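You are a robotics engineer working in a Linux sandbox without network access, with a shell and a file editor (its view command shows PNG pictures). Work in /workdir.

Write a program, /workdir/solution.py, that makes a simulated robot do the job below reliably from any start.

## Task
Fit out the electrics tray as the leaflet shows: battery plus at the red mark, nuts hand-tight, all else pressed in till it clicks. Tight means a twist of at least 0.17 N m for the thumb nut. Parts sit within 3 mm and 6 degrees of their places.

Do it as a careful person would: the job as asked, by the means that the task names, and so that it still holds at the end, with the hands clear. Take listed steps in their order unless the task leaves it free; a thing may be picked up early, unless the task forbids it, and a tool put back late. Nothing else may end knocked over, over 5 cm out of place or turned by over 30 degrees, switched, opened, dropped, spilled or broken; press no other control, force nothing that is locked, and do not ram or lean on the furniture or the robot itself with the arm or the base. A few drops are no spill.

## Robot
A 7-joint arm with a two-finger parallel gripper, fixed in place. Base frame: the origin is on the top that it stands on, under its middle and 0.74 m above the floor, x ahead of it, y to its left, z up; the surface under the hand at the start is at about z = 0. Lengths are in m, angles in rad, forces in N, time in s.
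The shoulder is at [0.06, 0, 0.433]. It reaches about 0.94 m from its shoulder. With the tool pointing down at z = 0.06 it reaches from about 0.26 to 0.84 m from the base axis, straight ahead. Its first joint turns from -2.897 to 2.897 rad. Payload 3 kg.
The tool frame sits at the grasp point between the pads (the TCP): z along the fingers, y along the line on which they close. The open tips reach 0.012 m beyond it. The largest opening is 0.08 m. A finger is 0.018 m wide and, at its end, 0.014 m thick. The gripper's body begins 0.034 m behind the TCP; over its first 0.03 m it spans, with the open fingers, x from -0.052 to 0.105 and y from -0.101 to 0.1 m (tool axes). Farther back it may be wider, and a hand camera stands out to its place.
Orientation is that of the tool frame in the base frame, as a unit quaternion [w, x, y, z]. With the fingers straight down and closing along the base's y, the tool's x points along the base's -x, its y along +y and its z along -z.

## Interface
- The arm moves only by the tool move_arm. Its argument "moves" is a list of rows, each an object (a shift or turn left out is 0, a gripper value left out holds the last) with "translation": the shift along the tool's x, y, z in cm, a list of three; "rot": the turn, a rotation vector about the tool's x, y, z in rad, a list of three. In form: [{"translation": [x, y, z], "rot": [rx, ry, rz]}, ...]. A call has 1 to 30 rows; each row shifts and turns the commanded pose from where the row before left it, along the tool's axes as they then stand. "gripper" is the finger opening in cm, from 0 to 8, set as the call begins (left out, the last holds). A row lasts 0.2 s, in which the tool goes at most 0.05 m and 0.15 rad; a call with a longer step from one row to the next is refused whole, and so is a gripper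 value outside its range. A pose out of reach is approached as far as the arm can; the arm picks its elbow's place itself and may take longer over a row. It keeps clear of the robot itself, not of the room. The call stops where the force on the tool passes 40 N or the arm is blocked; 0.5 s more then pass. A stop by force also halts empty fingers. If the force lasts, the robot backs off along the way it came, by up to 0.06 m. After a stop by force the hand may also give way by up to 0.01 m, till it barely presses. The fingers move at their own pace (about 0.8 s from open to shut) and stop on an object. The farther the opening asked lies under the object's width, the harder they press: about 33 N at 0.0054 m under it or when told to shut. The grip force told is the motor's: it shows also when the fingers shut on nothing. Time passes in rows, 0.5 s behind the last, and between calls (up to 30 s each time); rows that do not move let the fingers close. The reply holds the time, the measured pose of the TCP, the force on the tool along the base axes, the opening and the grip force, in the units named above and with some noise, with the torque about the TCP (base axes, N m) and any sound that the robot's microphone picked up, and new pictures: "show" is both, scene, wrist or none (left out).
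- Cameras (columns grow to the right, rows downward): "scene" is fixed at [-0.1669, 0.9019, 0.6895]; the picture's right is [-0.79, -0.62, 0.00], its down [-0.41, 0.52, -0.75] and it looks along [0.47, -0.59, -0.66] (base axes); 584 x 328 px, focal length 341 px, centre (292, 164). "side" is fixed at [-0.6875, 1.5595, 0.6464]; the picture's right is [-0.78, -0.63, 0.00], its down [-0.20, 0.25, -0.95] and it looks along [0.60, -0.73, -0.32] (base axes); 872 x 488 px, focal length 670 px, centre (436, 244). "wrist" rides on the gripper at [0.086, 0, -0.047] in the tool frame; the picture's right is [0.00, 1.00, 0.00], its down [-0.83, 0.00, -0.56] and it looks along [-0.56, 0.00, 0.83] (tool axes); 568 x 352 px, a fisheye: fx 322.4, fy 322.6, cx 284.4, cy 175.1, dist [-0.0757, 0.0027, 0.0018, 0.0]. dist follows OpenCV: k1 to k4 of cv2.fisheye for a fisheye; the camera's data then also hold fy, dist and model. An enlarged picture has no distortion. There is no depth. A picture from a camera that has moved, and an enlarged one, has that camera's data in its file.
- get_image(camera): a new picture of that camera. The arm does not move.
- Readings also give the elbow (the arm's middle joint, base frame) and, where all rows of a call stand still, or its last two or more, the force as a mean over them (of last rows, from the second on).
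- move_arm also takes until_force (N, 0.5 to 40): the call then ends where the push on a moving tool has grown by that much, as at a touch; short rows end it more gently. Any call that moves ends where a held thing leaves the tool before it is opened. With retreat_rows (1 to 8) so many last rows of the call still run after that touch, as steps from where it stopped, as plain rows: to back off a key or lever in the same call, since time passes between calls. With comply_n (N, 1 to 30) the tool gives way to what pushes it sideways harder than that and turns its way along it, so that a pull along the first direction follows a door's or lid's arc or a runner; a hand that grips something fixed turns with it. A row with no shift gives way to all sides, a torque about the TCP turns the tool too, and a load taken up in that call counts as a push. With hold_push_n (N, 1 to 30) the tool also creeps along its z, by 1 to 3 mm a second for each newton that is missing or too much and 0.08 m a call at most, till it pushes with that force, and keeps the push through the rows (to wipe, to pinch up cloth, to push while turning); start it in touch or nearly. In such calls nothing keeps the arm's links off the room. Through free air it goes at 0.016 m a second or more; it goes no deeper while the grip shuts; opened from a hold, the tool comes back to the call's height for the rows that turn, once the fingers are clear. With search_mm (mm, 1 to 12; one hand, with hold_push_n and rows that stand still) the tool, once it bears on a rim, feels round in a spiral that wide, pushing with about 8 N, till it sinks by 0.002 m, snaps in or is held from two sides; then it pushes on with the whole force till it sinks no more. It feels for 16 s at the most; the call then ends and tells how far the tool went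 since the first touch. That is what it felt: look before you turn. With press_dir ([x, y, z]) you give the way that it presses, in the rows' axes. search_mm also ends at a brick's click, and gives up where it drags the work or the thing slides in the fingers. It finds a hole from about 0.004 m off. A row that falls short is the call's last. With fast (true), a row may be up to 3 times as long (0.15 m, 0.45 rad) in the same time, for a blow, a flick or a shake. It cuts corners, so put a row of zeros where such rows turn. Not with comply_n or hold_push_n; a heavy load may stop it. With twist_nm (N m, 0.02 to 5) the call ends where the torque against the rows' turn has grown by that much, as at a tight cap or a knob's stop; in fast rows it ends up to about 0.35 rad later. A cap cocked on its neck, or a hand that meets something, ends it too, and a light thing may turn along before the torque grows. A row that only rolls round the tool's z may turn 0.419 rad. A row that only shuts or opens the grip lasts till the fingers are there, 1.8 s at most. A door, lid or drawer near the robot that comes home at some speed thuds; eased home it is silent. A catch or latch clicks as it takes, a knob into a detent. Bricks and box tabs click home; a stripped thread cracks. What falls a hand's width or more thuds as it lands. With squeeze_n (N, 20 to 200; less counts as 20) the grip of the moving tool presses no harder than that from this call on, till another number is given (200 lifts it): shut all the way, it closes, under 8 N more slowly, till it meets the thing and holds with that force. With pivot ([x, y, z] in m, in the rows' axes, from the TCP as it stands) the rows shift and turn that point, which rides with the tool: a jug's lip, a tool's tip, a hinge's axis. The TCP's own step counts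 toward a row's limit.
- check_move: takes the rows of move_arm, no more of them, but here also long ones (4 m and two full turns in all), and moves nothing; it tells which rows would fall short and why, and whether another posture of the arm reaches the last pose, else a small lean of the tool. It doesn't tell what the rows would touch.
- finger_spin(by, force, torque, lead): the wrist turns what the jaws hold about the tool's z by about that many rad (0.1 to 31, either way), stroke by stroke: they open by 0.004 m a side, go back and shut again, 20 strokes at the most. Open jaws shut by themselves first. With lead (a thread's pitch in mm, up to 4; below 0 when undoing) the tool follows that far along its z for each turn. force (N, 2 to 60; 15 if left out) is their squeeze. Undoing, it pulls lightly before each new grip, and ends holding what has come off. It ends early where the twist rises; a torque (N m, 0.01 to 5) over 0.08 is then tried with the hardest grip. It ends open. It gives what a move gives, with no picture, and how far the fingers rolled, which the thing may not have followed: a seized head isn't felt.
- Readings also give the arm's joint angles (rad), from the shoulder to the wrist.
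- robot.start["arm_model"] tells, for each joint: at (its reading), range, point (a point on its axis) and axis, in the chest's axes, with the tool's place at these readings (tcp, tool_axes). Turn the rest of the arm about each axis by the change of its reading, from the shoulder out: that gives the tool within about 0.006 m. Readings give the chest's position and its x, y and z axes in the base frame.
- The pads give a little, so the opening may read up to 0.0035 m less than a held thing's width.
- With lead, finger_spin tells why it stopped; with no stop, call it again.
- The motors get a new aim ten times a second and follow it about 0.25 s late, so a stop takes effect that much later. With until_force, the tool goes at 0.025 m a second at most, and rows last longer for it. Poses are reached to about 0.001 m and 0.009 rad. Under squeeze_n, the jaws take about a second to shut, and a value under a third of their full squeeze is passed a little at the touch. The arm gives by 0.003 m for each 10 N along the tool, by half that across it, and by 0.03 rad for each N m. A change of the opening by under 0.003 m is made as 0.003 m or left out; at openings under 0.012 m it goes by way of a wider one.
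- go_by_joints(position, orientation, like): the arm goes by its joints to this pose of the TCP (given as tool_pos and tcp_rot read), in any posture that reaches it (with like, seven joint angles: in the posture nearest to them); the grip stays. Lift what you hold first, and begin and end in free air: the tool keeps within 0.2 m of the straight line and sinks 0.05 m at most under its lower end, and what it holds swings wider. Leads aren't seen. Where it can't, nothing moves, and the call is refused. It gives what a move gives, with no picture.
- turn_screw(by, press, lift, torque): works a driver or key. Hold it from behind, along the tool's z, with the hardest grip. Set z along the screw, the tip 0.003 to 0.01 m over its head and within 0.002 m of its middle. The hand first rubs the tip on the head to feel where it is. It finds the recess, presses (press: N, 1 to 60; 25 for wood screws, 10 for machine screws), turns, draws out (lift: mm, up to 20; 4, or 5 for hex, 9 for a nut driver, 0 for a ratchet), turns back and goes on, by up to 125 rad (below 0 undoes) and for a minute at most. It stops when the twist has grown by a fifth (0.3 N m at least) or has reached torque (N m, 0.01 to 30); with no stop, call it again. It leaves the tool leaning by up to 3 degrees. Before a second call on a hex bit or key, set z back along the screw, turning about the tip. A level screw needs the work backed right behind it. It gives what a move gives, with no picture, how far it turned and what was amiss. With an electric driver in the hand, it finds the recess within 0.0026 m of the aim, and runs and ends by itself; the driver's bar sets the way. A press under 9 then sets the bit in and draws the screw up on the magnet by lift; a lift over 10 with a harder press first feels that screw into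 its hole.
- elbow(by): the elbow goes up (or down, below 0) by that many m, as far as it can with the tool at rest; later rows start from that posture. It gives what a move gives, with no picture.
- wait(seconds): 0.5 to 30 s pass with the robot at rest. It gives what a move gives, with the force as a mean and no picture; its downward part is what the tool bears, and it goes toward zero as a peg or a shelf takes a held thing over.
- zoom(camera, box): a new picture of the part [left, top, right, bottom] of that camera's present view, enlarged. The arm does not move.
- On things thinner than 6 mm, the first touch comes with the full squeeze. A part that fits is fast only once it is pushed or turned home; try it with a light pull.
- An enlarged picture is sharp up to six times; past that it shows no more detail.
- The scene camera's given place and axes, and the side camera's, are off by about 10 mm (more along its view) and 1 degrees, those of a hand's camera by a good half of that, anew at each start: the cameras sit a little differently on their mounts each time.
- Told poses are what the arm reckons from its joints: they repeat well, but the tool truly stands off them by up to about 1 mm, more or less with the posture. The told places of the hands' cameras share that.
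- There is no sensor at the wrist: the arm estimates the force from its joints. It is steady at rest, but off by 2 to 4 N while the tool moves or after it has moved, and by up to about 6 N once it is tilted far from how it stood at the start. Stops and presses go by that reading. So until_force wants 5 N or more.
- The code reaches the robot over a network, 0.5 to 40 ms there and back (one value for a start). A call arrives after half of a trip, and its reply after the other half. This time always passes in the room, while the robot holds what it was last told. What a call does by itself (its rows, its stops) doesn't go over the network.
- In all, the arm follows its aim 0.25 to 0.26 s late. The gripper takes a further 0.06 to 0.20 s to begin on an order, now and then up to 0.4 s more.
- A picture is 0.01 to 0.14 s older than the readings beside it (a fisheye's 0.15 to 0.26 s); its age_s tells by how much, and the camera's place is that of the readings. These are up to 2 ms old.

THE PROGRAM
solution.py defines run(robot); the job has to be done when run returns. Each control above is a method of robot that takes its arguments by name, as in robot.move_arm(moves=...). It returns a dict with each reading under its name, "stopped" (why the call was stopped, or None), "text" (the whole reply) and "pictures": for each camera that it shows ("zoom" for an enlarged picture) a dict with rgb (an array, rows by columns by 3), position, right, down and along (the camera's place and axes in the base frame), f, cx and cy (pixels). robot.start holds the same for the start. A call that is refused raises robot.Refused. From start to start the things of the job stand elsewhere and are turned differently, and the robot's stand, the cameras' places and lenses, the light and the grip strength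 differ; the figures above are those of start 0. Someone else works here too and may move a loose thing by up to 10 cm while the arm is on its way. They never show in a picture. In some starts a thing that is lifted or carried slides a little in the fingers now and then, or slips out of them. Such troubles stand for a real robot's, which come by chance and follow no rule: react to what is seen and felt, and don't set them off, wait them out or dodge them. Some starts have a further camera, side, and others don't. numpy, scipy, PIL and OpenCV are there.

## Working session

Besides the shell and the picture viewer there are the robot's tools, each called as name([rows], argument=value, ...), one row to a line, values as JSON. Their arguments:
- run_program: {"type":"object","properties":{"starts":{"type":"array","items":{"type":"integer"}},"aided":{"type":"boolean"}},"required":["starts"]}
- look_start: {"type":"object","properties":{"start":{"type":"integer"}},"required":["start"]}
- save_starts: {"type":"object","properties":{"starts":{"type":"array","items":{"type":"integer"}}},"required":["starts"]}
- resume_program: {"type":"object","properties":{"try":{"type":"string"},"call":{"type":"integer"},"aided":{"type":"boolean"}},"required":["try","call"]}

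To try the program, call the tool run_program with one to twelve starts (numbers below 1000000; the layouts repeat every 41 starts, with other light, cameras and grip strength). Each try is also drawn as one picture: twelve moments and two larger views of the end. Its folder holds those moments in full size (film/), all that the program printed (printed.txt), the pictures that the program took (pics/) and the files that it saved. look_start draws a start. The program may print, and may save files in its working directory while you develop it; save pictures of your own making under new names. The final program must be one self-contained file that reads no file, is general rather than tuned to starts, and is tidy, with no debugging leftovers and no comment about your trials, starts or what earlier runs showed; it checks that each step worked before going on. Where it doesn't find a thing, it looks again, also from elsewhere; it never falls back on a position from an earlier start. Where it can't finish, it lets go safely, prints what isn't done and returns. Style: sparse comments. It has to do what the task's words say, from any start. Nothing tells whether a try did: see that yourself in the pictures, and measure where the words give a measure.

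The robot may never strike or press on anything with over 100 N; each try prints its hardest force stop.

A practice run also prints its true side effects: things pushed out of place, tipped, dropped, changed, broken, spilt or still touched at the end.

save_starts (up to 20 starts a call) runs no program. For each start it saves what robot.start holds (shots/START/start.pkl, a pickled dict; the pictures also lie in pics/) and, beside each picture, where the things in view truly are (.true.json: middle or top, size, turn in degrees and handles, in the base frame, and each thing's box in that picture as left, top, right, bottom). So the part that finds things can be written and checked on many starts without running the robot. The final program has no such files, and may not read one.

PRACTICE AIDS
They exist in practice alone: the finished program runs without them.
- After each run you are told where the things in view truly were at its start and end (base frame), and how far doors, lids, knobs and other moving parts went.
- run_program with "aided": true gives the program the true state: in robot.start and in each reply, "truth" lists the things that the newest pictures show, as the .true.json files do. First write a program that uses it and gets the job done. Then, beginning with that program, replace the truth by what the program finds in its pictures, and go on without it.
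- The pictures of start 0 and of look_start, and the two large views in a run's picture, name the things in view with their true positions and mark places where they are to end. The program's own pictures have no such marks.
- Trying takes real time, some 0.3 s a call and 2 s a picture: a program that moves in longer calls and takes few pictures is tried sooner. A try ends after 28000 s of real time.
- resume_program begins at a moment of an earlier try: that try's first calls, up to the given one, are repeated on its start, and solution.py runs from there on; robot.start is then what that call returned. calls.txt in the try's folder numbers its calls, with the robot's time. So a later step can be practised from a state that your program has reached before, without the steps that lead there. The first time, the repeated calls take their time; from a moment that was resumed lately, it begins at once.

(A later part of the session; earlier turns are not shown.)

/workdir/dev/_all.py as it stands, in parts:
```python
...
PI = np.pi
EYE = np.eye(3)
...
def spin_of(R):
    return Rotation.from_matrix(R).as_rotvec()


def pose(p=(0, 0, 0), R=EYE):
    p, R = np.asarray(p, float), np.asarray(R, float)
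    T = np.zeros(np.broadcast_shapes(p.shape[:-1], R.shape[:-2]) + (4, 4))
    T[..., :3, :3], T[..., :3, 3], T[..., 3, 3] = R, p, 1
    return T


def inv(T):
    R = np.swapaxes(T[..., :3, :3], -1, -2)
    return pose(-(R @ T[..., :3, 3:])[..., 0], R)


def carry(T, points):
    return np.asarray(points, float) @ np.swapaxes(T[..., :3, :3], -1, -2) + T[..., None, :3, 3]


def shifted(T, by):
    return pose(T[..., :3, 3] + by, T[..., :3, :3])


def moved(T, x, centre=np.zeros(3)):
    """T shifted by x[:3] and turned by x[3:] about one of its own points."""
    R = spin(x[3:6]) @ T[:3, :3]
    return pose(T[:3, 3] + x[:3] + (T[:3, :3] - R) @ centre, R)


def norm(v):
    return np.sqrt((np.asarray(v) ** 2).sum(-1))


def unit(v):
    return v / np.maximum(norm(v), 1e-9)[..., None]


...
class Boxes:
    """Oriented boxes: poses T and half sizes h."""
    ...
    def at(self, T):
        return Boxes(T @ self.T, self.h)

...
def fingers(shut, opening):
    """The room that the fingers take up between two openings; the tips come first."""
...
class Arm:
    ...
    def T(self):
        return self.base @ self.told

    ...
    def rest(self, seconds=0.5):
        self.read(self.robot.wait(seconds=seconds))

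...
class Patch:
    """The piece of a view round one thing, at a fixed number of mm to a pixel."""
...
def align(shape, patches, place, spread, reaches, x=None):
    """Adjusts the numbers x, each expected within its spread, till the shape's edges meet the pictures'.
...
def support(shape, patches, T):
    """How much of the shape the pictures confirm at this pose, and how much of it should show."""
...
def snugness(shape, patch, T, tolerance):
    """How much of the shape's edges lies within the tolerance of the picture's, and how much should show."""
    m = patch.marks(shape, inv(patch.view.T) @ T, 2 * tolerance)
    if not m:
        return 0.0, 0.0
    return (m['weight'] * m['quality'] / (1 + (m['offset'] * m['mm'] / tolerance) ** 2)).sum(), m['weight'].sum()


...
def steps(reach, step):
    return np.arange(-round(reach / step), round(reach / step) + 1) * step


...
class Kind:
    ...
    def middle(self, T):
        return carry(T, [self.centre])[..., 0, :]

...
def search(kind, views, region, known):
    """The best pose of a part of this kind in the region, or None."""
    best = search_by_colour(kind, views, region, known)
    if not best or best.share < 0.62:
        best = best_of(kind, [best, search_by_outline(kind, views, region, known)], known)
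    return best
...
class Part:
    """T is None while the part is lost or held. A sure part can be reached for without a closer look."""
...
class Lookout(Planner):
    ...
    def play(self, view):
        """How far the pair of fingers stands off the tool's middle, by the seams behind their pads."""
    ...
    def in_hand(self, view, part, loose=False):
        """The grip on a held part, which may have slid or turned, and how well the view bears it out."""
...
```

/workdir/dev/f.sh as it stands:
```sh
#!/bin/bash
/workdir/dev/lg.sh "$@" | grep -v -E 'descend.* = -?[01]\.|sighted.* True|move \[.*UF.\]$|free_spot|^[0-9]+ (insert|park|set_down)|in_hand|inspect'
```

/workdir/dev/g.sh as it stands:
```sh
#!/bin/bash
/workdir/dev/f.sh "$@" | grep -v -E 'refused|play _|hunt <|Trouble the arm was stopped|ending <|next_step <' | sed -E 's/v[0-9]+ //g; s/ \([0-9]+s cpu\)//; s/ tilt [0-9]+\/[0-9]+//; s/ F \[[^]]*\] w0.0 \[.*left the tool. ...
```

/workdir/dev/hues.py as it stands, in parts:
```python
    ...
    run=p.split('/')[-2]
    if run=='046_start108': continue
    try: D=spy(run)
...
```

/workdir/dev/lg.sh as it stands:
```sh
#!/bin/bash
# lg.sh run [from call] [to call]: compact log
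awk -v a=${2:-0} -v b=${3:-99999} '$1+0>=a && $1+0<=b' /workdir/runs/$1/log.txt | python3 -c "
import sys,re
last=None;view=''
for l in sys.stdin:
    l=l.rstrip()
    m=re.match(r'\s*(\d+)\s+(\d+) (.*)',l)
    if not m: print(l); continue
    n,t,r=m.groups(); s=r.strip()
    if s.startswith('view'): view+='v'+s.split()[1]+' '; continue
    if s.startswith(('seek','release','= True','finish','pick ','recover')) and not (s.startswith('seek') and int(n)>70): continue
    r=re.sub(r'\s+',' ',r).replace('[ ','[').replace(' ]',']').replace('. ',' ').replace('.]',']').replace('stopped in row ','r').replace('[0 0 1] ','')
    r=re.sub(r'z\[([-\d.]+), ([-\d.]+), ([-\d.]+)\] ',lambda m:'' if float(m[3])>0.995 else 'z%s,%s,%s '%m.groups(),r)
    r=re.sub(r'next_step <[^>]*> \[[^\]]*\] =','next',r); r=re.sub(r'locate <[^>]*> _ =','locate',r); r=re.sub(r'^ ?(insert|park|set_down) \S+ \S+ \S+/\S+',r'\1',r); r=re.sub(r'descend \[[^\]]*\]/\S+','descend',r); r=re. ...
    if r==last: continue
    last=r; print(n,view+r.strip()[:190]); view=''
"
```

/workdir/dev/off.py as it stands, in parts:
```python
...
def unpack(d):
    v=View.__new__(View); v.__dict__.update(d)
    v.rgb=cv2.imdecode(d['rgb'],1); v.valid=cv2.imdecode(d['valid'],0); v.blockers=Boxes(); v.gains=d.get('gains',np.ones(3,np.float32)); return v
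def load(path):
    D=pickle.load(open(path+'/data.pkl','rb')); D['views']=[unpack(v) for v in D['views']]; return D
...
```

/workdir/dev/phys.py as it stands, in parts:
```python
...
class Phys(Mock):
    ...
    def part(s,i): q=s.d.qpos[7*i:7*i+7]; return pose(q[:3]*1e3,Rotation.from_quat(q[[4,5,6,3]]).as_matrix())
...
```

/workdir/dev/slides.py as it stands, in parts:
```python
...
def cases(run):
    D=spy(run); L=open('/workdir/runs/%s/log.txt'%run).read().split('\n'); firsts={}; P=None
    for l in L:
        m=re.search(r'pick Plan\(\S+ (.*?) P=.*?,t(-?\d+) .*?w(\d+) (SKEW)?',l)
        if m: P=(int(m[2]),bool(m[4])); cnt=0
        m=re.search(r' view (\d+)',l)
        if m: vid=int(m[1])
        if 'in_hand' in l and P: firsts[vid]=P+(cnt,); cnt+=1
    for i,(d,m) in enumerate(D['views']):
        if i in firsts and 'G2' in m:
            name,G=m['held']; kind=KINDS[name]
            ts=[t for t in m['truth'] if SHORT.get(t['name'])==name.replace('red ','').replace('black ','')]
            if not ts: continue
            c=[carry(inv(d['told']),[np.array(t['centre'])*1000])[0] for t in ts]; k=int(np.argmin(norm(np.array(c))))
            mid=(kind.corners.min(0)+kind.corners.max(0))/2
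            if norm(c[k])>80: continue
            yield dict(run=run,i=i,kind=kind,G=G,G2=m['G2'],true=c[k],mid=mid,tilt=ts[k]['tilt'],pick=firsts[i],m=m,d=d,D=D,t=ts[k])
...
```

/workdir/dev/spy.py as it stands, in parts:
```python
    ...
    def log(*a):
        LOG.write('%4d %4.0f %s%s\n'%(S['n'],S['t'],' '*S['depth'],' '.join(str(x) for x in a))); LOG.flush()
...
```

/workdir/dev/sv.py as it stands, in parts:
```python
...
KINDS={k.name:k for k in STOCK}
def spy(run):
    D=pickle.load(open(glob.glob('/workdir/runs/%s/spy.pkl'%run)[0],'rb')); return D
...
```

```bash
cd /workdir; for r in $(ls runs | grep -E '^0(3|4)'); do s=${r#*start}; m=$((s%41)); case $m in 0|8|11|14|18|20|28|39) f=runs/$r/log.txt; [ -f $f ] || continue; a=$(grep '###### \[fuse cover' $f | head -1 | awk '{print $1}'); [ -z "$a" ] && continue; b=$(grep '###### \[relay' $f | head -1 | awk '{print $1}'); echo == $r; dev/g.sh $r $a ${b:-$((a+120))} | grep -v -E '^[0-9]+ (slide|push) ' | head -16;; esac; done
```

```text
== 038_start28
566 locate ([-108.2 -48 33.6] 0.88 R) ERR[-0.2 -0 -0.4]
566 ###### [fuse cover -58]
566 next (12.9 fuse cover P=[255.1 -101.8 34.5]/y-269,t40 push[-0 32.5 0] )
576 locate ([255.2 -72.6 19.5] 0.84 free)
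576 next (12.5 fuse cover P=[255.2 -104.2 33.3]/y89,t40 push[0 34.5 0] )
581 !push Trouble the arm found no way: it found no way there; nothing moved
581 next (12.5 fuse cover P=[255.2 -104.2 33.3]/y89,t40 push[0 34.5 0] )
585 !push Trouble the arm found no way: it found no way there; nothing moved
585 next (12.5 fuse cover P=[255.2 -104.2 33.3]/y89,t40 push[0 34.5 0] )
587 move [253.6 -81.4 57.1] F [-1 1.5 2.8] w0.0 ["out of reach, approached as far as the arm can: row 2 (row 2: the arm would meet
588 move [253.5 -81.3 57.1] F [-1 1.5 2.8] w0.0 ["out of reach, approached as far as the arm can: row 1 (row 1: the arm would meet
588 descend [0 0.6 0.8] 10 = 32.84
589 !push Trouble the fingers met something beside the fuse cover
601 locate ([254.9 -72.2 20] 0.75 R)
601 next (12.9 fuse cover P=[254.9 -101.8 34.5]/y89,t40 push[0 32.5 0] )
606 !push Trouble the arm found no way: it found no way there; nothing moved
== 040_start41
617 ###### [fuse cover -58]
617 next (14.7 fuse cover P=[255 -100.5 34.3]/y-90,t-28 push[0 32.5 0] )
630 locate ([255 -72 20.1] 0.80 R)
630 next (14.7 fuse cover P=[255 -100.5 34.4]/y-89,t-28 push[-0 32.5 0] )
651 locate ([254.6 -44.7 20.1] 0.77 R)
651 next (7.6 fuse cover P=[208.1 -33.3 36.3]/y-11,t6 Seat-58^0 w62 SKEW)
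674 drive = -0.45
679 ###### [relay -100]
679 next (0.6 relay P=[186.1 108.4 42.1]/y-191,t0 Seat-100^0 w30 )
== 040_start52
896 ###### [fuse cover -58]
896 next (15.1 fuse cover P=[255 -96.7 40.2]/y-269,t48 push[-0 32.5 0] )
909 locate ([255 -72 20.1] 0.78 R)
909 next (15.0 fuse cover P=[255 -96.7 40.3]/y-269,t48 push[-0 32.5 0] )
929 locate ([254.1 -44.5 20.1] 0.78 R)
929 next (7.6 fuse cover P=[300.5 -32.6 36.3]/y12,t6 Seat-58^0 w62 SKEW)
935 !pick Trouble the arm found no way to a place
935 next (7.6 fuse cover P=[300.5 -32.6 36.3]/y-167,t6 Seat-58^0 w62 SKEW)
951 move [300.4 -38.7 77.1] F [2 0.1 -0.9] w33.5 ["out of reach, approached as far as the arm can: row 2 (row 2: the arm would mee
964 drive = -0.86
969 ###### [relay -100]
969 next (6.4 relay P=[200.4 85 39.9]/y-14,t-30 floor w30 )
== 046_start121
714 ###### [fuse cover -58]
714 next (14.3 fuse cover P=[253.7 -77.1 45.5]/y-105,t-17 drag->[344.7 -62.1 45.5]/y-105,t-17 w0 )
727 locate ([255 -72.1 20] 0.80 R)
727 next (14.1 fuse cover P=[253.7 -77 45.6]/y-105,t-17 drag->[344.7 -62 45.6]/y-105,t-17 w0 )
748 locate ([315.1 -60.9 20.3] 0.87 R)
748 next (12.1 fuse cover P=[315.1 -60.9 43.8]/y-105,t0 drag->[354.1 -56.9 43.8]/y-105,t0 w0 )
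767 locate ([350.5 -57.2 20.4] 0.89 R)
767 next (8.2 fuse cover P=[420.6 -42.2 26.6]/y-168,t6 Seat-58^0 w62 SKEW)
779 !pick Trouble the fingers missed the fuse cover
789 locate ([344.2 -57.2 20.4] 0.89 R)
789 next (9.7 fuse cover P=[415.6 -50.3 27.1]/y5,t40 floor w60 SKEW)
807 !drive Trouble the fuse cover slipped from the fingers
807 !insert Trouble the fuse cover slipped from the fingers
818 seek fuse cover ([10.9 -94.7 36.5] 0.54 R) 6s
830 locate ([42.9 -171.7 17] z0.86,0.51,-0.0 0.54 R)
832 locate ([42.9 -171.7 17] z0.86,0.51,-0.0 0.54 R)
== 046_start90
499 ###### [fuse cover -58]
499 next (15.1 fuse cover P=[255 -104.9 34.1]/y89,t48 push[0 32.5 0] )
512 locate ([255 -71.9 20.2] 0.81 R)
512 next (14.1 fuse cover P=[253.7 -76.8 45.8]/y-105,t-17 drag->[344.7 -64.8 45.8]/y-105,t-17 w0 )
530 locate ([334.9 -60.3 20.3] 0.88 R)
530 next (9.6 fuse cover P=[405 -45.4 23.8]/y11,t20 Seat-58^0 w60 SKEW)
562 locate ([-181.5 -223.1 11.8] 0.88 R)
562 next (0.6 fuse cover P=[-181.5 -223.1 18]/y-185,t0 Seat-58^0 w34 )
586 drive = -0.12
591 ###### [relay -100]
591 next (0.6 relay P=[189.8 111 42.6]/y89,t0 Seat-100^0 w30 )
```

```bash
cd /workdir/dev; python3 - <<'E'
import glob,re,numpy as np
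rows=[]
for p in sorted(glob.glob('/workdir/runs/046*/log.txt')):
    kind=''
    for l in open(p):
        m=re.search(r'pick Plan\([\d.-]+ (.*?) P=',l)
        if m: kind=m[1]
        m=re.search(r'^\s*(\d+).*in_hand ([\d.-]+) shift \[(.*?)\].*ERR\[(.*?)\]',l)
        if m:
            e=np.array(m[4].split(),float); s=np.array(m[3].split(),float)
            rows.append((p.split('/')[-2],m[1],kind,float(m[2]),np.linalg.norm(e),np.linalg.norm(s),e))
for grp in ('A fuse','relay','regulator','ignition','battery','bar','nut','cap'):
    r=[x for x in rows if grp in x[2] and x[4]<60 and 'start108' not in x[0]]
    s=np.array([x[3] for x in r]); e=np.array([x[4] for x in r])
    print(grp,len(r),np.percentile(s,[2,10,25,50,90]).round(2),[(lo,int(((s>=lo)&(s<hi)).sum()),int(((s>=lo)&(s<hi)&(e>3.5)).sum())) for lo,hi in ((-9,.55),(.55,.8),(.8,1),(1,1.2),(1.2,3))])
for x in rows:
    if (x[3]<1.15 or x[4]>5) and x[4]<60 and 'start108' not in x[0] and 'start120' not in x[0]: print(*x[:4],round(x[5],1),x[6])
E
```

```text
A fuse 283 [0.61 0.8  1.04 1.4  1.65] [(-9, 4, 3), (0.55, 22, 19), (0.8, 43, 37), (1, 18, 14), (1.2, 196, 40)]
relay 24 [1.19 1.24 1.38 1.46 1.69] [(-9, 0, 0), (0.55, 0, 0), (0.8, 0, 0), (1, 1, 0), (1.2, 23, 1)]
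regulator 19 [0.91 1.03 1.04 1.06 1.54] [(-9, 0, 0), (0.55, 0, 0), (0.8, 1, 1), (1, 11, 11), (1.2, 7, 0)]
ignition 18 [1.17 1.21 1.3  1.54 1.68] [(-9, 0, 0), (0.55, 0, 0), (0.8, 0, 0), (1, 1, 0), (1.2, 17, 3)]
battery 8 [1.36 1.4  1.44 1.48 1.53] [(-9, 0, 0), (0.55, 0, 0), (0.8, 0, 0), (1, 0, 0), (1.2, 8, 0)]
bar 24 [1.54 1.57 1.6  1.67 1.74] [(-9, 0, 0), (0.55, 0, 0), (0.8, 0, 0), (1, 0, 0), (1.2, 24, 12)]
nut 15 [1.26 1.28 1.34 1.42 1.49] [(-9, 0, 0), (0.55, 0, 0), (0.8, 0, 0), (1, 0, 0), (1.2, 15, 0)]
cap 25 [1.14 1.21 1.27 1.35 1.55] [(-9, 0, 0), (0.55, 0, 0), (0.8, 0, 0), (1, 3, 0), (1.2, 22, 0)]
046_start121 352 15 A fuse 0.92 3.1 [-0.4  3.4  0.8]
046_start122 230 20 A fuse 1.12 2.8 [0.2 0.3 0.3]
046_start122 1043 red cap 1.12 1.7 [-0.2  2.9 -0.7]
046_start145 542 5 A fuse 0.87 2.4 [ 1.1 -1.3 -0.7]
046_start84 131 5 A fuse 1.09 1.6 [ 0.5 -0.2  0. ]
046_start84 154 5 A fuse 0.71 3.4 [3.6 2.  0.5]
046_start84 162 5 A fuse 0.95 3.6 [3.6 2.5 3.9]
046_start84 174 5 A fuse 0.89 4.0 [3.7 2.2 7.5]
046_start84 179 5 A fuse 0.73 1.7 [3.6 4.9 8.2]
046_start84 187 5 A fuse 1.22 9.6 [ 4.7  1.9 -0.8]
046_start84 197 5 A fuse 0.45 0.0 [ 0.3  3.3 -0.4]
046_start84 442 10 A fuse 0.7 0.2 [-0.2 -2.6 -1.4]
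046_start84 447 10 A fuse 0.82 0.3 [-0.9 -1.  -1.4]
046_start87 179 20 A fuse 0.83 0.4 [-0.2  3.1 -1.6]
046_start87 185 20 A fuse 0.67 0.4 [-0.5  3.2 -1.7]
046_start87 758 regulator 0.85 6.4 [-0.4 -5.7  7.6]
046_start87 765 regulator 1.04 0.6 [-0.9 -5.1  8.4]
046_start87 772 regulator 1.03 0.4 [-0.7 -5.2  8.6]
046_start87 778 regulator 1.03 0.2 [-0.6 -5.2  8.6]
046_start87 785 regulator 1.03 0.3 [-0.6 -5.3  7.9]
046_start87 792 regulator 1.06 0.2 [-0.6 -5.6  8.3]
046_start87 799 regulator 1.02 0.1 [-0.8 -5.   7.8]
046_start87 807 regulator 1.05 0.2 [-0.7 -5.3  8.3]
046_start87 815 regulator 1.05 2.0 [-0.4  4.4  7.6]
046_start87 822 regulator 1.05 2.0 [1.3 4.2 7. ]
046_start87 830 regulator 1.08 0.4 [1.9 4.5 7.1]
046_start87 837 regulator 1.08 0.2 [2.  4.9 7.4]
046_start90 348 20 A fuse 0.92 0.5 [-1.4 -0.1 -1.2]
046_start94 336 15 A fuse 0.76 0.2 [-0.7  1.4 -0.1]
046_start94 341 15 A fuse 0.69 0.5 [ 1.5  0.6 -0.2]
046_start98 250 10 A fuse 0.96 0.4 [ 1.9 -0.1 -0.6]
046_start98 254 10 A fuse 0.91 1.9 [-0.3 -1.1 -0.3]
```

```bash
cd /workdir; dev/lg.sh 046_start84 131 215 | cut -c1-170; dev/lg.sh 046_start87 745 870 | cut -c1-150 | head -50
```

```text
131 v24 in_hand 1.09 shift [0.1 -1.6 0.3] turn [-0.2 0.5 -0.1] w3.6 ERR[0.5 -0.2 0] tilt 0/3
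134 descend = 0.13
143 inspect <15 A fuse [318.2 52.1 11.6]>
149 v25 v26 locate ([309.9 50.9 18.2] z-0.08,-1.0,-0.0 0.81 R) ERR[-0.5 -0.8 -0.8] tilt 90/90
149 ending <5 A fuse None> 5.07 [5 A fuse -108] = (0.2 Seat-108^0 )
149 insert [5 A fuse -108]
154 v27 in_hand 0.71 shift [-3.1 -1.4 -0.3] turn [-0.3 -0.4 0.2] w3.6 ERR[3.6 2 0.5] tilt 0/4
157 move [-111.9 -50.8 64.4] F [1.7 0.4 0.1] w3.6 ['r6: UF']
158 move [-111.4 -50.8 64.6] F [0.7 1.1 0.4] w3.6 ['r3: UF']
158 drive = 11.15
162 v28 in_hand 0.95 shift [0.3 -0.2 -3.6] turn [0.2 -8.7 -0.3] w3.6 ERR[3.6 2.5 3.9] tilt 8/1
168 move [-113.1 -49.2 59.4] F [3.4 2.1 -0.3] w3.6 ['r3: UF']
170 move [-113.6 -49.5 57.3] F [0.9 0.2 0.8] w3.6 ['r7: UF']
170 drive = 7.10
174 v29 in_hand 0.89 shift [-0.1 -0.1 -4] turn [0.3 -8.6 -0.2] w3.6 ERR[3.7 2.2 7.5] tilt 8/1
174 = False
174 ending <5 A fuse None> 5.19 [5 A fuse -108] = (8.6 Slot180^3 )
174 park [5 A fuse 180]
179 v30 in_hand 0.73 shift [0.2 -0.1 -1.7] turn [0.1 -0 0.2] w3.6 ERR[3.6 4.9 8.2] tilt 0/9
181 move [176.3 -10.7 47.3] F [-0.1 -0.3 2.6] w3.6 ['r2: UF']
181 descend = 14.82
182 = False
182 ending <5 A fuse None> 5.14 [5 A fuse -108] = (9.7 Slot-98^6 )
182 park [5 A fuse -98]
187 v31 in_hand 1.22 shift [-0.2 -0.9 9.6] turn [-0.1 0.2 -0] w3.6 ERR[4.7 1.9 -0.8] tilt 0/8
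190 move [-102.9 -46 64.6] F [0.9 0.3 -0.2] w3.6 ['r8: UF']
191 move [-102.8 -46.3 64.6] F [0.9 0.1 -1] w3.6 ['r3: UF']
191 descend = 5.04
192 = False
192 ending <5 A fuse None> 5.14 None = (18.8 floor )
192 set_down [5 A fuse -108]
192 free_spot <5 A fuse None> [0 0 0]/y0,t180 5.14 [-102.2 -46.3 74.4] [5 A fuse -108] = [-100 -140 0]/y67,t180
197 v32 in_hand 0.45 shift [0 0 0] turn [0 0 0] w3.6 ERR[0.3 3.3 -0.4] tilt 0/8
200 move [-103.3 -143.6 29] F [1.7 0.4 0.8] w3.6 ['r6: UF']
201 move [-103.4 -143.7 29] F [1.8 -0.2 -0.2] w3.6 ['r2: UF']
204 next (11.0 15 A fuse P=[309.6 47.4 35.5]/y85,t0 floor w5 ) (3s cpu)
209 v33 sighted 15 A fuse False ([310.2 50.8 18.2] z-0.06,-1.0,-0.0 0.85 R) ERR[-0.2 -0.9 -0.8] tilt 90/90 HIDDEN moved 0.4
209 = False
209 inspect <15 A fuse [309.9 50.9 18.2]>
215 v34 v35 locate ([310.1 51 18.5] z-0.07,-1.0,-0.0 0.82 R) ERR[-0.4 -0.7 -0.5] tilt 90/90
215 next (10.8 15 A fuse P=[310 50.1 35.8]/y-94,t0 floor w5 ) (3s cpu)
747 v96 sighted regulator True ([300.1 114.7 27.8] 0.82 R) ERR[0.1 -0.3 -0.2] tilt 0/0 moved 0.4
750 descend 14.00 = -1.01
753 insert [regulator 95]
758 v97 in_hand 0.85 shift [-0.4 0.5 6.4] turn [0.5 -3.8 0.2] w41.3 ERR[-0.4 -5.7 7.6] tilt 4/2
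760 move [95.6 -39.7 79.3] F [0.1 -0.1 0.3] w41.3 ['r2: UF']
761 move [95.6 -39.8 79.4] F [-0.2 -0.4 0.3] w41.3 ['r3: UF']
761 drive = 20.27
765 v98 in_hand 1.04 shift [-0.5 0.1 -0.4] turn [0.3 -0.6 0.3] w41.3 ERR[-0.9 -5.1 8.4] tilt 0/2
767 move [95.9 -40.2 79.5] F [0 -0.4 1.1] w41.3 ['r2: UF']
767 drive = 20.74
768 move [94.4 -44.1 68.8] F [-0.8 -0.7 3.9] w41.3 ['the tool went since the first touch: [-0.004, 0.0014, -0.0106]', 'r1: it sank and bears again, or
772 v99 in_hand 1.03 shift [0.2 -0.3 0.2] turn [0.1 -0 0.2] w41.3 ERR[-0.7 -5.2 8.6] tilt 0/3
774 move [96.1 -41 79.3] F [0.7 -0.8 -0.5] w41.3 ['r2: UF']
774 drive = 20.42
778 v100 in_hand 1.03 shift [0.1 -0.1 -0.2] turn [0.1 -0.1 -0.1] w41.3 ERR[-0.6 -5.2 8.6] tilt 0/2
780 move [95 -38.7 79.4] F [-0.6 0.7 0] w41.3 ['r2: UF']
780 drive = 20.74
781 move [94.4 -44 68.7] F [-1 0 2.9] w41.3 ['the tool went since the first touch: [-0.005, 0.0006, -0.0105]', 'r1: it sank and bears again, or is hel
785 v101 in_hand 1.03 shift [-0 0.2 -0.2] turn [-0.1 -0 -0] w41.3 ERR[-0.6 -5.3 7.9] tilt 0/2
787 move [94.6 -39.9 78.9] F [0.1 -0.2 -0.4] w41.3 ['r2: UF']
788 move [94.6 -39.8 78.9] F [0.2 -1.3 1] w41.3 ['r2: UF']
788 drive = 20.37
792 v102 in_hand 1.06 shift [-0.1 -0.2 0] turn [0 -0.1 0.2] w41.3 ERR[-0.6 -5.6 8.3] tilt 0/2
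794 move [96.9 -40.3 79.3] F [-0.4 -0.8 1.1] w41.3 ['r2: UF']
794 drive = 20.81
795 move [94.6 -44.9 67.8] F [-1.5 -0.1 4.6] w41.3 ['the tool went since the first touch: [-0.0043, 0.0024, -0.0111]', 'r1: it sank and bears again, o
799 v103 in_hand 1.02 shift [0 0.1 -0.1] turn [0.2 -0.2 -0.1] w41.3 ERR[-0.8 -5 7.8] tilt 0/2
801 move [96.2 -41.7 78.5] F [-2.2 -0.4 0.1] w41.3 ['r2: UF']
802 move [94 -42.5 77.9] F [-0.6 0.6 1.3] w41.3 ['r1: UF']
803 move [94.5 -42.8 77.6] F [-1.3 -0.4 1] w41.3 ['r1: UF']
803 drive = 19.19
807 v104 in_hand 1.05 shift [0.2 0 -0.1] turn [0 -0 -0] w41.3 ERR[-0.7 -5.3 8.3] tilt 0/2
809 move [96 -36.7 78.8] F [-1.1 0 0.3] w41.3 ['r2: UF']
809 drive = 20.52
810 move [95 -33.8 78.4] F [-0.3 1.6 7] w41.3 ['the tool went since the first touch: [0.0028, 0.0008, -0.0003]']
811 = False
811 ending <regulator None> 42.95 [regulator 95] = (0.6 Seat95^0 )
811 insert [regulator 95]
815 v105 in_hand 1.05 shift [1.4 -1.1 1] turn [0.2 -0.4 -0.2] w41.3 ERR[-0.4 4.4 7.6] tilt 0/1
817 move [95.4 -41.7 78.8] F [0.3 -0.6 -0.2] w41.3 ['r2: UF']
818 move [95.4 -41.5 78.9] F [-0.2 0.6 -0.1] w41.3 ['r3: UF']
818 drive = 19.76
822 v106 in_hand 1.05 shift [0.3 2 -0] turn [-0 -0.4 0.2] w41.3 ERR[1.3 4.2 7] tilt 0/2
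824 move [93.4 -42 79] F [-0.2 0.7 0.3] w41.3 ['r2: UF']
825 move [93.4 -42.1 78.9] F [-0.3 0 -0.3] w41.3 ['r1: UF']
825 drive = 19.79
826 move [94.1 -38.2 67.9] F [1.6 -0.7 3.9] w41.3 ['the tool went since the first touch: [0.0039, -0.0005, -0.0108]', 'r1: it sank and bears again, or
830 v107 in_hand 1.08 shift [0.2 0.4 0] turn [0.3 -0 0.1] w41.3 ERR[1.9 4.5 7.1] tilt 0/2
832 move [93.1 -41.1 78.8] F [-0.2 -0.4 0.7] w41.3 ['r2: UF']
833 move [93 -40.9 78.8] F [1.3 0 0.1] w41.3 ['r3: UF']
```

```bash
cd /workdir/dev; export OMP_NUM_THREADS=1 OPENBLAS_NUM_THREADS=1; OV=1 SZ=440 COLS=3 python3 sv.py 046_start84 24:25 27:25 28:25 2>&1 | tail -3; cp ../viz/a.png ../viz/b.png;  OV=1 SZ=440 COLS=3 python3 sv.py 046_start87 97:50 98:50 97; python3 -c "
import cv2,numpy as np
cv2.imwrite('../viz/a.png',np.vstack([cv2.imread('../viz/b.png'),cv2.imread('../viz/a.png')]))"
```

```text
(no output)
```

View /workdir/viz/a.png

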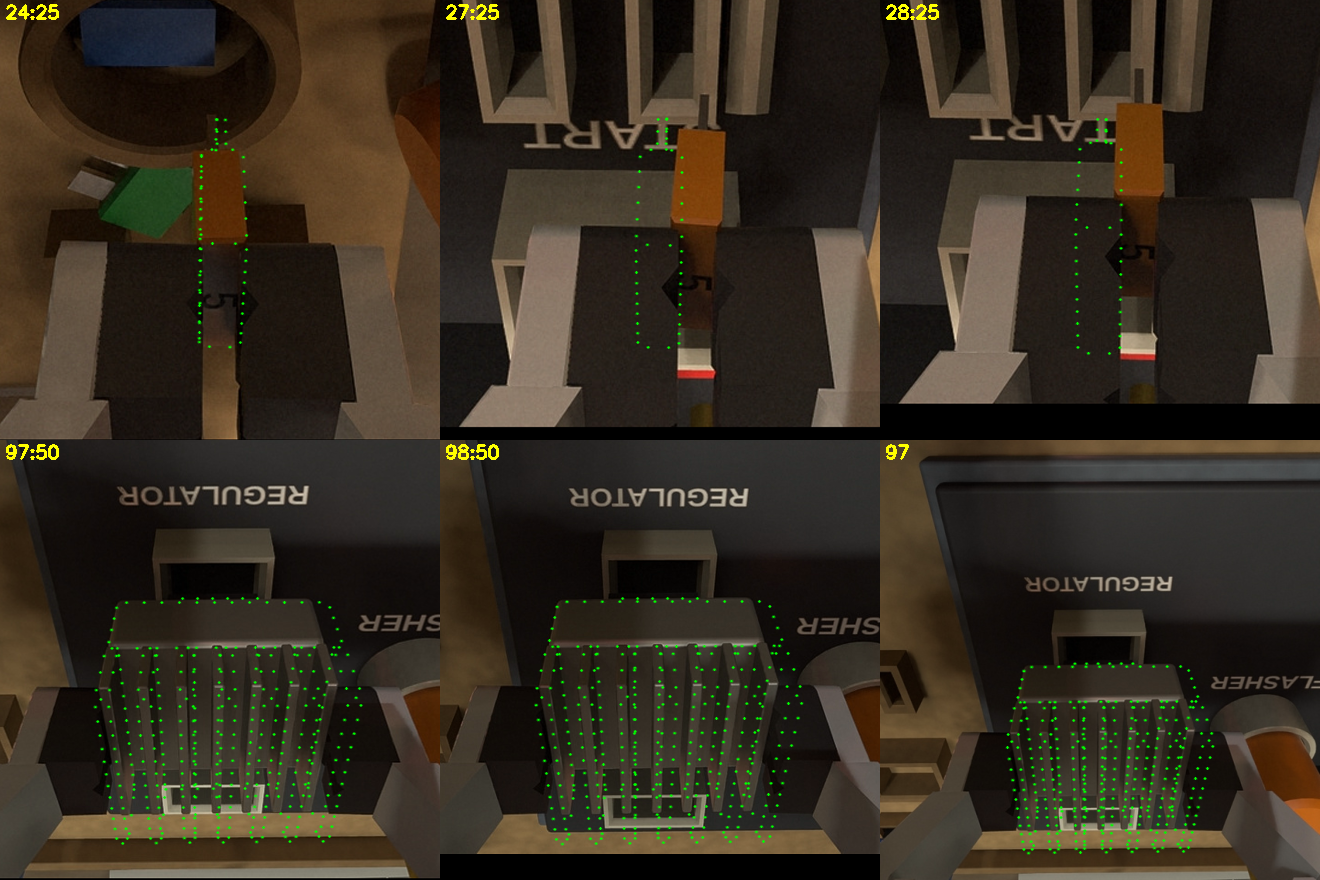

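```bash
cd /workdir/dev; ls *.py | tr '\n' ' '; grep -h in_hand ../runs/04[0-6]*/log.txt | python3 -c "
import sys,re,numpy as np
for l in sys.stdin:
    m=re.search(r'in_hand ([\d.-]+) shift \[(.*?)\] turn \[(.*?)\] w([\d.]+) ERR\[(.*?)\]',l)
    if m:
        s=np.array(m[2].split(),float); e=np.array(m[5].split(),float)
        if np.hypot(s[0],s[2])>3 and np.linalg.norm(e)<2.5: print(m[1],s,np.array(m[3].split(),float),m[4],e)
" | head -50; cat ih*.py 2>/dev/null | head -50
```

```text
_all.py ba.py big.py clicks.py collect.py det.py dims.py drifts.py drives.py drops.py e.py ed.py exp0.py exp_body.py exp_jobs.py handgrid.py hands.py hues.py kin0.py lib0.py meas.py mkhand.py mock.py off.py phys.py picks.py pock.py resume.py rot.py seg.py sheet.py show.py sim.py slides.py slides2.py spy.py st.py stats.py sv.py t1.py t10.py t11.py t12.py t13.py t14.py t15.py t16.py t17.py t18.py t19.py t2.py t20.py t21.py t22.py t3.py t30.py t31.py t32.py t33.py t4.py t40.py t41.py t42.py t43.py t44.py t45.py t46.py t47.py t48.py t49.py t5.py t50.py t51.py t52.py t53.py t54.py t55.py t56.py t57.py t58.py t6.py t60.py t61.py t62.py t63.py t7.py t70.py t71.py t72.py t8.py t9.py t_pry.py tc.py th.py th1.py th2.py th3.py th4.py th5.py th6.py th7.py top.py truths.py util.py x.py x_drag.py 0.84 [-6.1 -0.1 -0.5] [-0.   2.  -0.1] 17.9 [-0.3  1.4 -0. ]
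0.73 [-4.1 -0.2  1.3] [ 0.   0.3 -0. ] 29.4 [ 0.8 -0.7 -0.2]
0.76 [ 6.9 -0.5 -0.3] [-0.2  0.2 -0.1] 41.7 [ 0.6 -0.2  1.1]
0.83 [-3.3 -0.  -0.4] [ 0.1 -9.8  0. ] 24.1 [-0.5 -1.6  0.4]
0.73 [-3.1 -0.4 -0.1] [-0.2  0.5  0. ] 18.0 [ 0.2 -0.2 -0. ]
0.88 [-1.6  0.4  2.6] [0.2 2.2 0.2] 29.2 [ 0.1  0.1 -0.3]
0.80 [-1.1  0.   3.6] [-0.  10.9 -0. ] 15.2 [-0.6  0.1  0. ]
0.83 [-3.8 -1.   0.5] [0.1 0.3 0. ] 14.8 [-0.1  1.3 -1.2]
0.66 [2.8 0.1 1.4] [ 0. -0.  0.] 17.7 [0.6 0.5 0.2]
0.80 [3.4 0.  0.9] [-0.6 11.9  0.3] 17.8 [2.4 0.1 0.6]
0.84 [-3.3  0.4  1.7] [ -0.1 -10.2   0.1] 17.6 [ 1.5 -0.4 -0.4]
0.63 [-0.4  1.4  5.4] [-0.3 11.6 -0. ] 28.6 [-0.7 -0.7 -0.9]
0.82 [ 0.6 -1.1  3.7] [ 0.4  2.7 -0.3] 29.3 [ 0.1  1.  -1.6]
0.79 [-3.2  0.6 -0.1] [-0.8  1.3  0.1] 29.3 [ 0.1 -1.7 -0.9]
0.84 [-3.5  0.1  0.1] [-0.  1.  0.] 17.7 [-1.  -1.4 -0.5]
0.80 [ 3.1 -1.2  0.2] [-1.  -1.2  4.7] 17.7 [-0.5 -0.  -0.9]
0.83 [-4.7  0.6  1.3] [-0.5  1.3 -0. ] 29.6 [ 0.6 -1.3 -0.7]
0.65 [-0.2 -1.4  3. ] [-0.  11.3 -0.2] 3.8 [-0.1  0.1 -1.3]
0.70 [ 0.4 -0.4  3.7] [-0.1  0.6  0.2] 17.8 [-1.6  1.  -1.6]
0.74 [-3.8 -0.7 -0.2] [ 0.   0.9 -0.2] 23.8 [ 1.3 -0.4 -0.1]
0.64 [-3.1  0.8 -0.3] [ -0.1 -22.9   0. ] 3.6 [ 0.2 -1.4 -0.6]
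0.82 [-3.   0.4 -0.5] [  0.1 -10.4  -0. ] 23.8 [-1.3  1.4  1.1]
1.61 [ 3.1  0.2 -0.1] [ 0.5 -1.2  0.1] 17.7 [1.  0.1 1.2]
1.51 [3.1 0.3 0.1] [ 0.1 -0.5  0.1] 17.7 [0.3 0.  0.9]
1.18 [-8.7  0.2  0. ] [ 1.1 -1.  -0.8] 17.7 [-0.2  0.5 -2.3]
1.52 [-6.  -1.4  0.1] [-0.1 -0.8  0. ] 4.1 [ 0.1  1.1 -0.3]
1.38 [ 3.2  0.3 -0. ] [0.4 0.1 0.4] 3.7 [ 0.7  0.2 -1. ]
1.20 [ 3.  -0.4 -0.1] [0.6 8.8 0.7] 4.0 [ 0.6  0.2 -0.5]
1.71 [-4.4  0.2  0.8] [ 0.1 -1.4 -0.1] 29.1 [ 0.4 -0.3 -2.4]
1.36 [-3.3 -0.8  0.6] [ 0.2 -2.7  0.2] 17.8 [-0.5 -0.7 -0.1]
1.41 [-3.2 -1.   0.2] [-0.1 -6.7 -0. ] 17.8 [-0.6 -0.9 -0.4]
1.55 [-1.1 -0.8  3. ] [-0.2 -1.3 -0. ] 17.5 [-0.8 -0.9 -0.1]
1.42 [-7.6  0.2 -1. ] [0.  0.3 0.4] 41.7 [ 0.6 -0.3  1.3]
1.35 [ 3.  -1.3 -0.4] [-0.3 -0.3 -0.3] 4.0 [ 1.2 -0.7  0.8]
```

```bash
cd /workdir/dev; export OMP_NUM_THREADS=1 OPENBLAS_NUM_THREADS=1; cat dims.py | head -30; cat > ihc.py <<'E'
# collect in-hand cases
from sv import *
import re
cases=[]
for p in sorted(glob.glob('/workdir/runs/04[0-6]*/spy.pkl')):
    run=p.split('/')[-2]
    if run=='046_start108': continue
    D=spy(run); info={}; last=None
    for l in open(p.replace('spy.pkl','log.txt')):
        m=re.search(r' view (\d+) ',l)
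        if m: last=int(m[1])
        m=re.search(r'in_hand ([\d.-]+) shift.* w([\d.]+) ERR\[(.*?)\] tilt (\d+)/(\d+)',l)
        if m: info[last]=(float(m[1]),float(m[2]),np.array(m[3].split(),float),int(m[4]),int(m[5]))
        elif 'in_hand' in l:
            m=re.search(r'in_hand ([\d.-]+) shift.* w([\d.]+)',l); info[last]=(float(m[1]),float(m[2]),None,0,0)
    for i,(d,m) in enumerate(D['views']):
        if m and 'G2' in m and i in info: cases.append((run,i,d,{k:m[k] for k in('tool','held','G2')},info[i]))
pickle.dump(cases,open('/tmp/ih.pkl','wb')); print(len(cases))
E
python3 ihc.py; ls -la /tmp/ih.pkl
```

```text
from mock import *
np.set_printoptions(precision=2,suppress=True,linewidth=170)
def draw(img,view,shape,T,colour=(0,255,0),off=(0,0),k=1):
    M=inv(view.T)@T; shown,rim=shape.seen_from(inv(M)[:3,3]); idx=np.nonzero(shown)[0]
    idx=idx[shape.kind[idx]!=4]; pa=Patch.__new__(Patch); pa.view=view; p,n,_=pa.outline(shape,M,idx,rim[idx])
    for u in (view.pixel(p)-off+0.5)*k-0.5:
        if abs(u).max()<1e4: cv2.circle(img,(int(round(u[0]*16)),int(round(u[1]*16))),12,colour,-1,cv2.LINE_AA,4)
def crop(view,centre,radius,size,shapes=()):
    m=carry(inv(view.T),[centre])[0]; h=radius*view.f/m[2]; lo=view.pixel(m)-h; k=size/2/h
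    img=cv2.warpAffine(view.rgb,np.c_[np.eye(2)*k,(0.5-lo)*k-0.5],(size,size),flags=cv2.INTER_CUBIC)
    for shape,T in shapes: draw(img,view,shape,T,off=lo,k=k)
    return img
def fit_dims(build,x,items,spread=1.5,reaches=(2,1.5,1,0.7),refit=None):
    """items: list of [patches,T]"""
    x=np.array(x,float); n=len(x)
    for reach in reaches:
        shape=build(x); D=[]
        for j in range(n):
            y=x.copy(); y[j]+=1e-4; s2=build(y)
            if len(s2.p)!=len(shape.p): y[j]-=2e-4; s2=build(y); D.append((s2.p-shape.p)/-1e-4)
            else: D.append((s2.p-shape.p)/1e-4)
        D=np.array(D); A=np.eye(n)/spread**2; b=np.zeros(n)
        for it in items:
            if refit is not None: it[1]=refit(shape,it[0],it[1],reach)
            patches,T=it[:2]; Js=[];rs=[];ws=[]
            for pa in patches:
                M=inv(pa.view.T)@T; m=pa.marks(shape,M,reach)
                if not m: continue
                f=lambda p,M=M:((pa.pixel(carry(M,p))*m['n']).sum(1)-m['at'])*m['mm']
                r=f(m['p']); J=[(f(m['p']+D[j][m['index']]*1e-3)-r)*1e3 for j in range(n)]
1414
-rw-r--r-- 1 agent agent 124672254 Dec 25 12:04 /tmp/ih.pkl
```

```bash
cd /workdir/dev; export OMP_NUM_THREADS=1 OPENBLAS_NUM_THREADS=1; cat > iht.py <<'E'
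from sv import *
cases=pickle.load(open('/tmp/ih.pkl','rb'))
def centred(kind, G):
    reach = carry(inv(G), kind.corners)[:, 1]
    return G @ pose(EYE[1] * (reach.max() + reach.min()) / 2)
def new(self, view, part, loose=False, mode=1):
    kind, hand = part.kind, self.arm.T
    held = inv(centred(kind, part.G))
    size = np.clip(kind.radius / 11.5, 1, 2.3)
    pads = fingers(self.arm.width - 1.2, self.arm.width).at(hand)
    patch = Patch(view, kind.middle(hand @ held), kind.radius + 12 * size, kind.colour, 0.15 * size, pads, kind.accent)
    to_camera = inv(view.T) @ hand
    sight = unit((kind.middle(held) - inv(to_camera)[:3, 3]) * (1, 0, 1))
    axes = np.array([sight, EYE[1], np.cross(sight, EYE[1])])

    def attempt(start, reaches=(1.5, 1, 0.6, 0.4)):
        def place(x):
            return moved(start, np.r_[x[:3] @ axes, x[3:]], kind.centre)

        spread = (0.8, 0.8, 0.8, 0.02, 0.04, 0.02)
        found = place(align(kind.shape, [patch], lambda x: [to_camera @ place(x)], spread, np.sqrt(size) * np.array(reaches)))
        counts = support(kind.shape, [patch], hand @ found), snugness(kind.shape, patch, hand @ found, 0.15 * size)
        slide, turn = norm((kind.middle(found) - kind.middle(held))[::2]), norm(spin_of(found[:3, :3] @ held[:3, :3].T))
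        return (sum(good / max(due, 1.5 * kind.radius) for good, due in counts)
                - min(0.04 * slide / size, 0.2) - (0.45 if loose else 1.2) * turn), found

    def best_of_moves(origin, moves):
        return max((attempt(moved(origin, move, kind.centre)) for move in moves), key=lambda item: item[0])
    turns = steps(0.3, 0.15) if loose else [0]
    if mode==1:
        slides = [(x, 0, 0) for x in steps(7, 2.3) if x] + [(0, 0, z) for z in np.arange(-3, 8, 1.5)]
        found = best_of_moves(held, [np.r_[size * np.array(slide), 0, turn, 0] for slide in slides for turn in turns])[1]
    else:
        y=self.play(view) if mode in(3,4) else 0
        found = best_of_moves(shifted(held,EYE[1]*y), [np.r_[size * far * axes[2], 0, turn, 0] for far in steps(6,1.5) for turn in turns])[1]
    if mode==4: found = best_of_moves(found, [(0, y, 0, 0, turn, 0) for y in steps(1.3, 1.3) for turn in steps(0.12, 0.12)])[1]
    score, found = best_of_moves(found, [np.r_[size * far * sight, 0, 0, 0] for far in steps(6,1.2)])
    if mode!=4: score, found = best_of_moves(found, [(0, y, 0, 0, turn, 0) for y in steps(1.3, 1.3) for turn in steps(0.12, 0.12)])
    return (inv(found) if score > 0.55 else part.G), score
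class A: pass
class Fk:
    seams=Lookout.seams; play=Lookout.play
def setup(c):
    run,i,d,m,info=c; v=unpack(d); v.blockers=Boxes(*d['blockers']); F=Fk(); F.arm=A(); F.arm.T=m['tool']; F.arm.width=info[1]
    return v,F,Part(KINDS[m['held'][0]])
if __name__=='__main__':
    rng=np.random.default_rng(0); sel=[c for c in cases if (c[4][2] is None or norm(c[4][2])<2.3)]
    fuses=[c for c in sel if 'A fuse' in c[3]['held'][0]]; rest=[c for c in sel if 'A fuse' not in c[3]['held'][0]]
    sel=[fuses[i] for i in rng.permutation(len(fuses))[:150]]+[rest[i] for i in rng.permutation(len(rest))[:110]]
    half=int(sys.argv[1]); out=[]
    for n,c in enumerate(sel):
        a=rng.uniform(0,2*PI); r=rng.uniform(0.4,1)*(rng.random()<0.7); y=rng.choice([-1.3,0,1.3]); t=rng.normal()*0.04*(r>0)
        if n%2!=half: continue
        v,F,p=setup(c); k=p.kind; p.G=c[3]['G2']; ref,s=Lookout.in_hand(F,v,p)
        if s<1.0 or norm(k.middle(inv(ref))-k.middle(inv(p.G)))>1.2: continue
        mag=r*(6 if k.radius<18 else 15); d=np.array([np.cos(a),0,abs(np.sin(a))])*mag
        G0=inv(moved(inv(centred(k,ref)),np.r_[-d+EYE[1]*y,0,t,0],k.centre)); res=[]
        for f in (Lookout.in_hand,)+tuple((lambda F,v,p,m=m:new(F,v,p,False,m)) for m in (1,2,3,4)):
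            p.G=G0; t0=time.time(); G,s2=f(F,v,p); e=inv(G)[:3,3]-inv(ref)[:3,3]; e=F.arm.T[:3,:3]@e
            res.append((norm(e[:2]),abs(e[2]),s2,time.time()-t0))
        out.append((('thick' if c[4][1]<8 else 'wide') if 'A fuse' in k.name else k.name,mag,np.array(res)))
    pickle.dump(out,open('/tmp/iht%d.pkl'%half,'wb'))
E
(python3 iht.py 0 & python3 iht.py 1; wait); cat > e.py <<'E'
import pickle,numpy as np
np.set_printoptions(precision=2,suppress=True,linewidth=170)
out=sum([pickle.load(open('/tmp/iht%d.pkl'%h,'rb')) for h in(0,1)],[])
for g in sorted({o[0] for o in out}):
  for sl in (0,1):
    r=np.array([o[2] for o in out if o[0]==g and (o[1]>0)==sl])
    if len(r): print('%-14s'%g,sl,len(r),'bad',(r[:,:,0]>1.1).sum(0),'verybad',((r[:,:,0]>2.5)|(r[:,:,1]>4)).sum(0),'med',np.median(r[:,:,0],0),'t',r[:,:,3].mean(0))
E
python3 e.py
```

```text
bar            0 1 bad [0 0 0 0 0] verybad [0 0 0 0 0] med [0.43 0.52 0.52 0.48 0.48] t [0.18 0.26 0.22 0.24 0.24]
bar            1 5 bad [4 3 2 2 2] verybad [4 3 2 2 2] med [7.21 1.46 0.19 0.23 0.42] t [0.14 0.22 0.19 0.19 0.2 ]
battery        1 7 bad [5 6 6 5 4] verybad [6 6 6 5 5] med [1.86 3.84 2.67 1.8  1.19] t [0.24 0.34 0.29 0.3  0.3 ]
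black cap      1 5 bad [3 1 2 2 2] verybad [2 0 1 1 2] med [2.15 0.35 0.71 0.57 0.54] t [0.12 0.18 0.15 0.16 0.16]
flasher        0 3 bad [0 0 0 0 0] verybad [0 0 0 0 0] med [0.11 0.14 0.14 0.19 0.19] t [0.13 0.2  0.17 0.18 0.18]
flasher        1 8 bad [4 3 3 4 5] verybad [3 2 2 2 4] med [1.27 0.63 0.66 1.27 2.16] t [0.14 0.21 0.18 0.19 0.2 ]
fuse cover     0 4 bad [1 0 0 0 0] verybad [1 0 0 0 0] med [0.09 0.01 0.01 0.01 0.01] t [0.14 0.2  0.17 0.18 0.19]
fuse cover     1 17 bad [14 10 14 13 13] verybad [13 10 13 12 12] med [5.25 3.54 4.55 4.41 6.9 ] t [0.14 0.2  0.18 0.19 0.19]
ignition unit  0 2 bad [0 0 0 0 0] verybad [0 0 0 0 0] med [0.22 0.27 0.27 0.23 0.23] t [0.12 0.17 0.15 0.16 0.16]
ignition unit  1 4 bad [3 2 1 0 1] verybad [1 2 1 0 1] med [2.07 1.36 0.48 0.52 0.72] t [0.13 0.19 0.16 0.18 0.18]
red cap        1 2 bad [1 1 1 1 1] verybad [0 0 0 0 0] med [1.1  1.1  0.87 0.87 0.87] t [0.12 0.18 0.15 0.16 0.17]
regulator      1 4 bad [4 4 2 3 3] verybad [4 4 3 3 3] med [6.12 8.18 4.63 4.99 4.65] t [0.25 0.36 0.32 0.33 0.34]
relay          0 3 bad [0 0 0 0 0] verybad [0 0 0 0 0] med [0.12 0.07 0.07 0.1  0.1 ] t [0.13 0.2  0.17 0.18 0.18]
relay          1 11 bad [11  4  7  7  8] verybad [10  3  4  4  4] med [8.42 1.01 1.64 1.64 1.49] t [0.14 0.21 0.18 0.2  0.2 ]
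thick          0 1 bad [0 1 1 1 1] verybad [0 0 0 0 0] med [0.26 1.59 1.59 1.59 1.76] t [0.13 0.2  0.17 0.18 0.18]
thick          1 8 bad [5 8 7 8 8] verybad [4 5 5 6 7] med [2.55 3.26 2.51 2.79 3.23] t [0.13 0.19 0.16 0.17 0.17]
thumb nut      0 2 bad [0 0 0 0 0] verybad [0 0 0 0 0] med [0.27 0.16 0.16 0.07 0.07] t [0.14 0.21 0.18 0.21 0.21]
thumb nut      1 1 bad [1 0 0 0 0] verybad [1 0 0 0 0] med [2.82 0.44 0.26 0.69 0.69] t [0.14 0.21 0.17 0.19 0.19]
wide           0 38 bad [4 1 1 0 0] verybad [0 0 0 0 0] med [0.17 0.17 0.17 0.18 0.18] t [0.14 0.21 0.18 0.19 0.19]
wide           1 77 bad [48 19 16 21 26] verybad [22  7  8  8 10] med [1.38 0.44 0.4  0.42 0.58] t [0.14 0.2  0.17 0.19 0.19]
```

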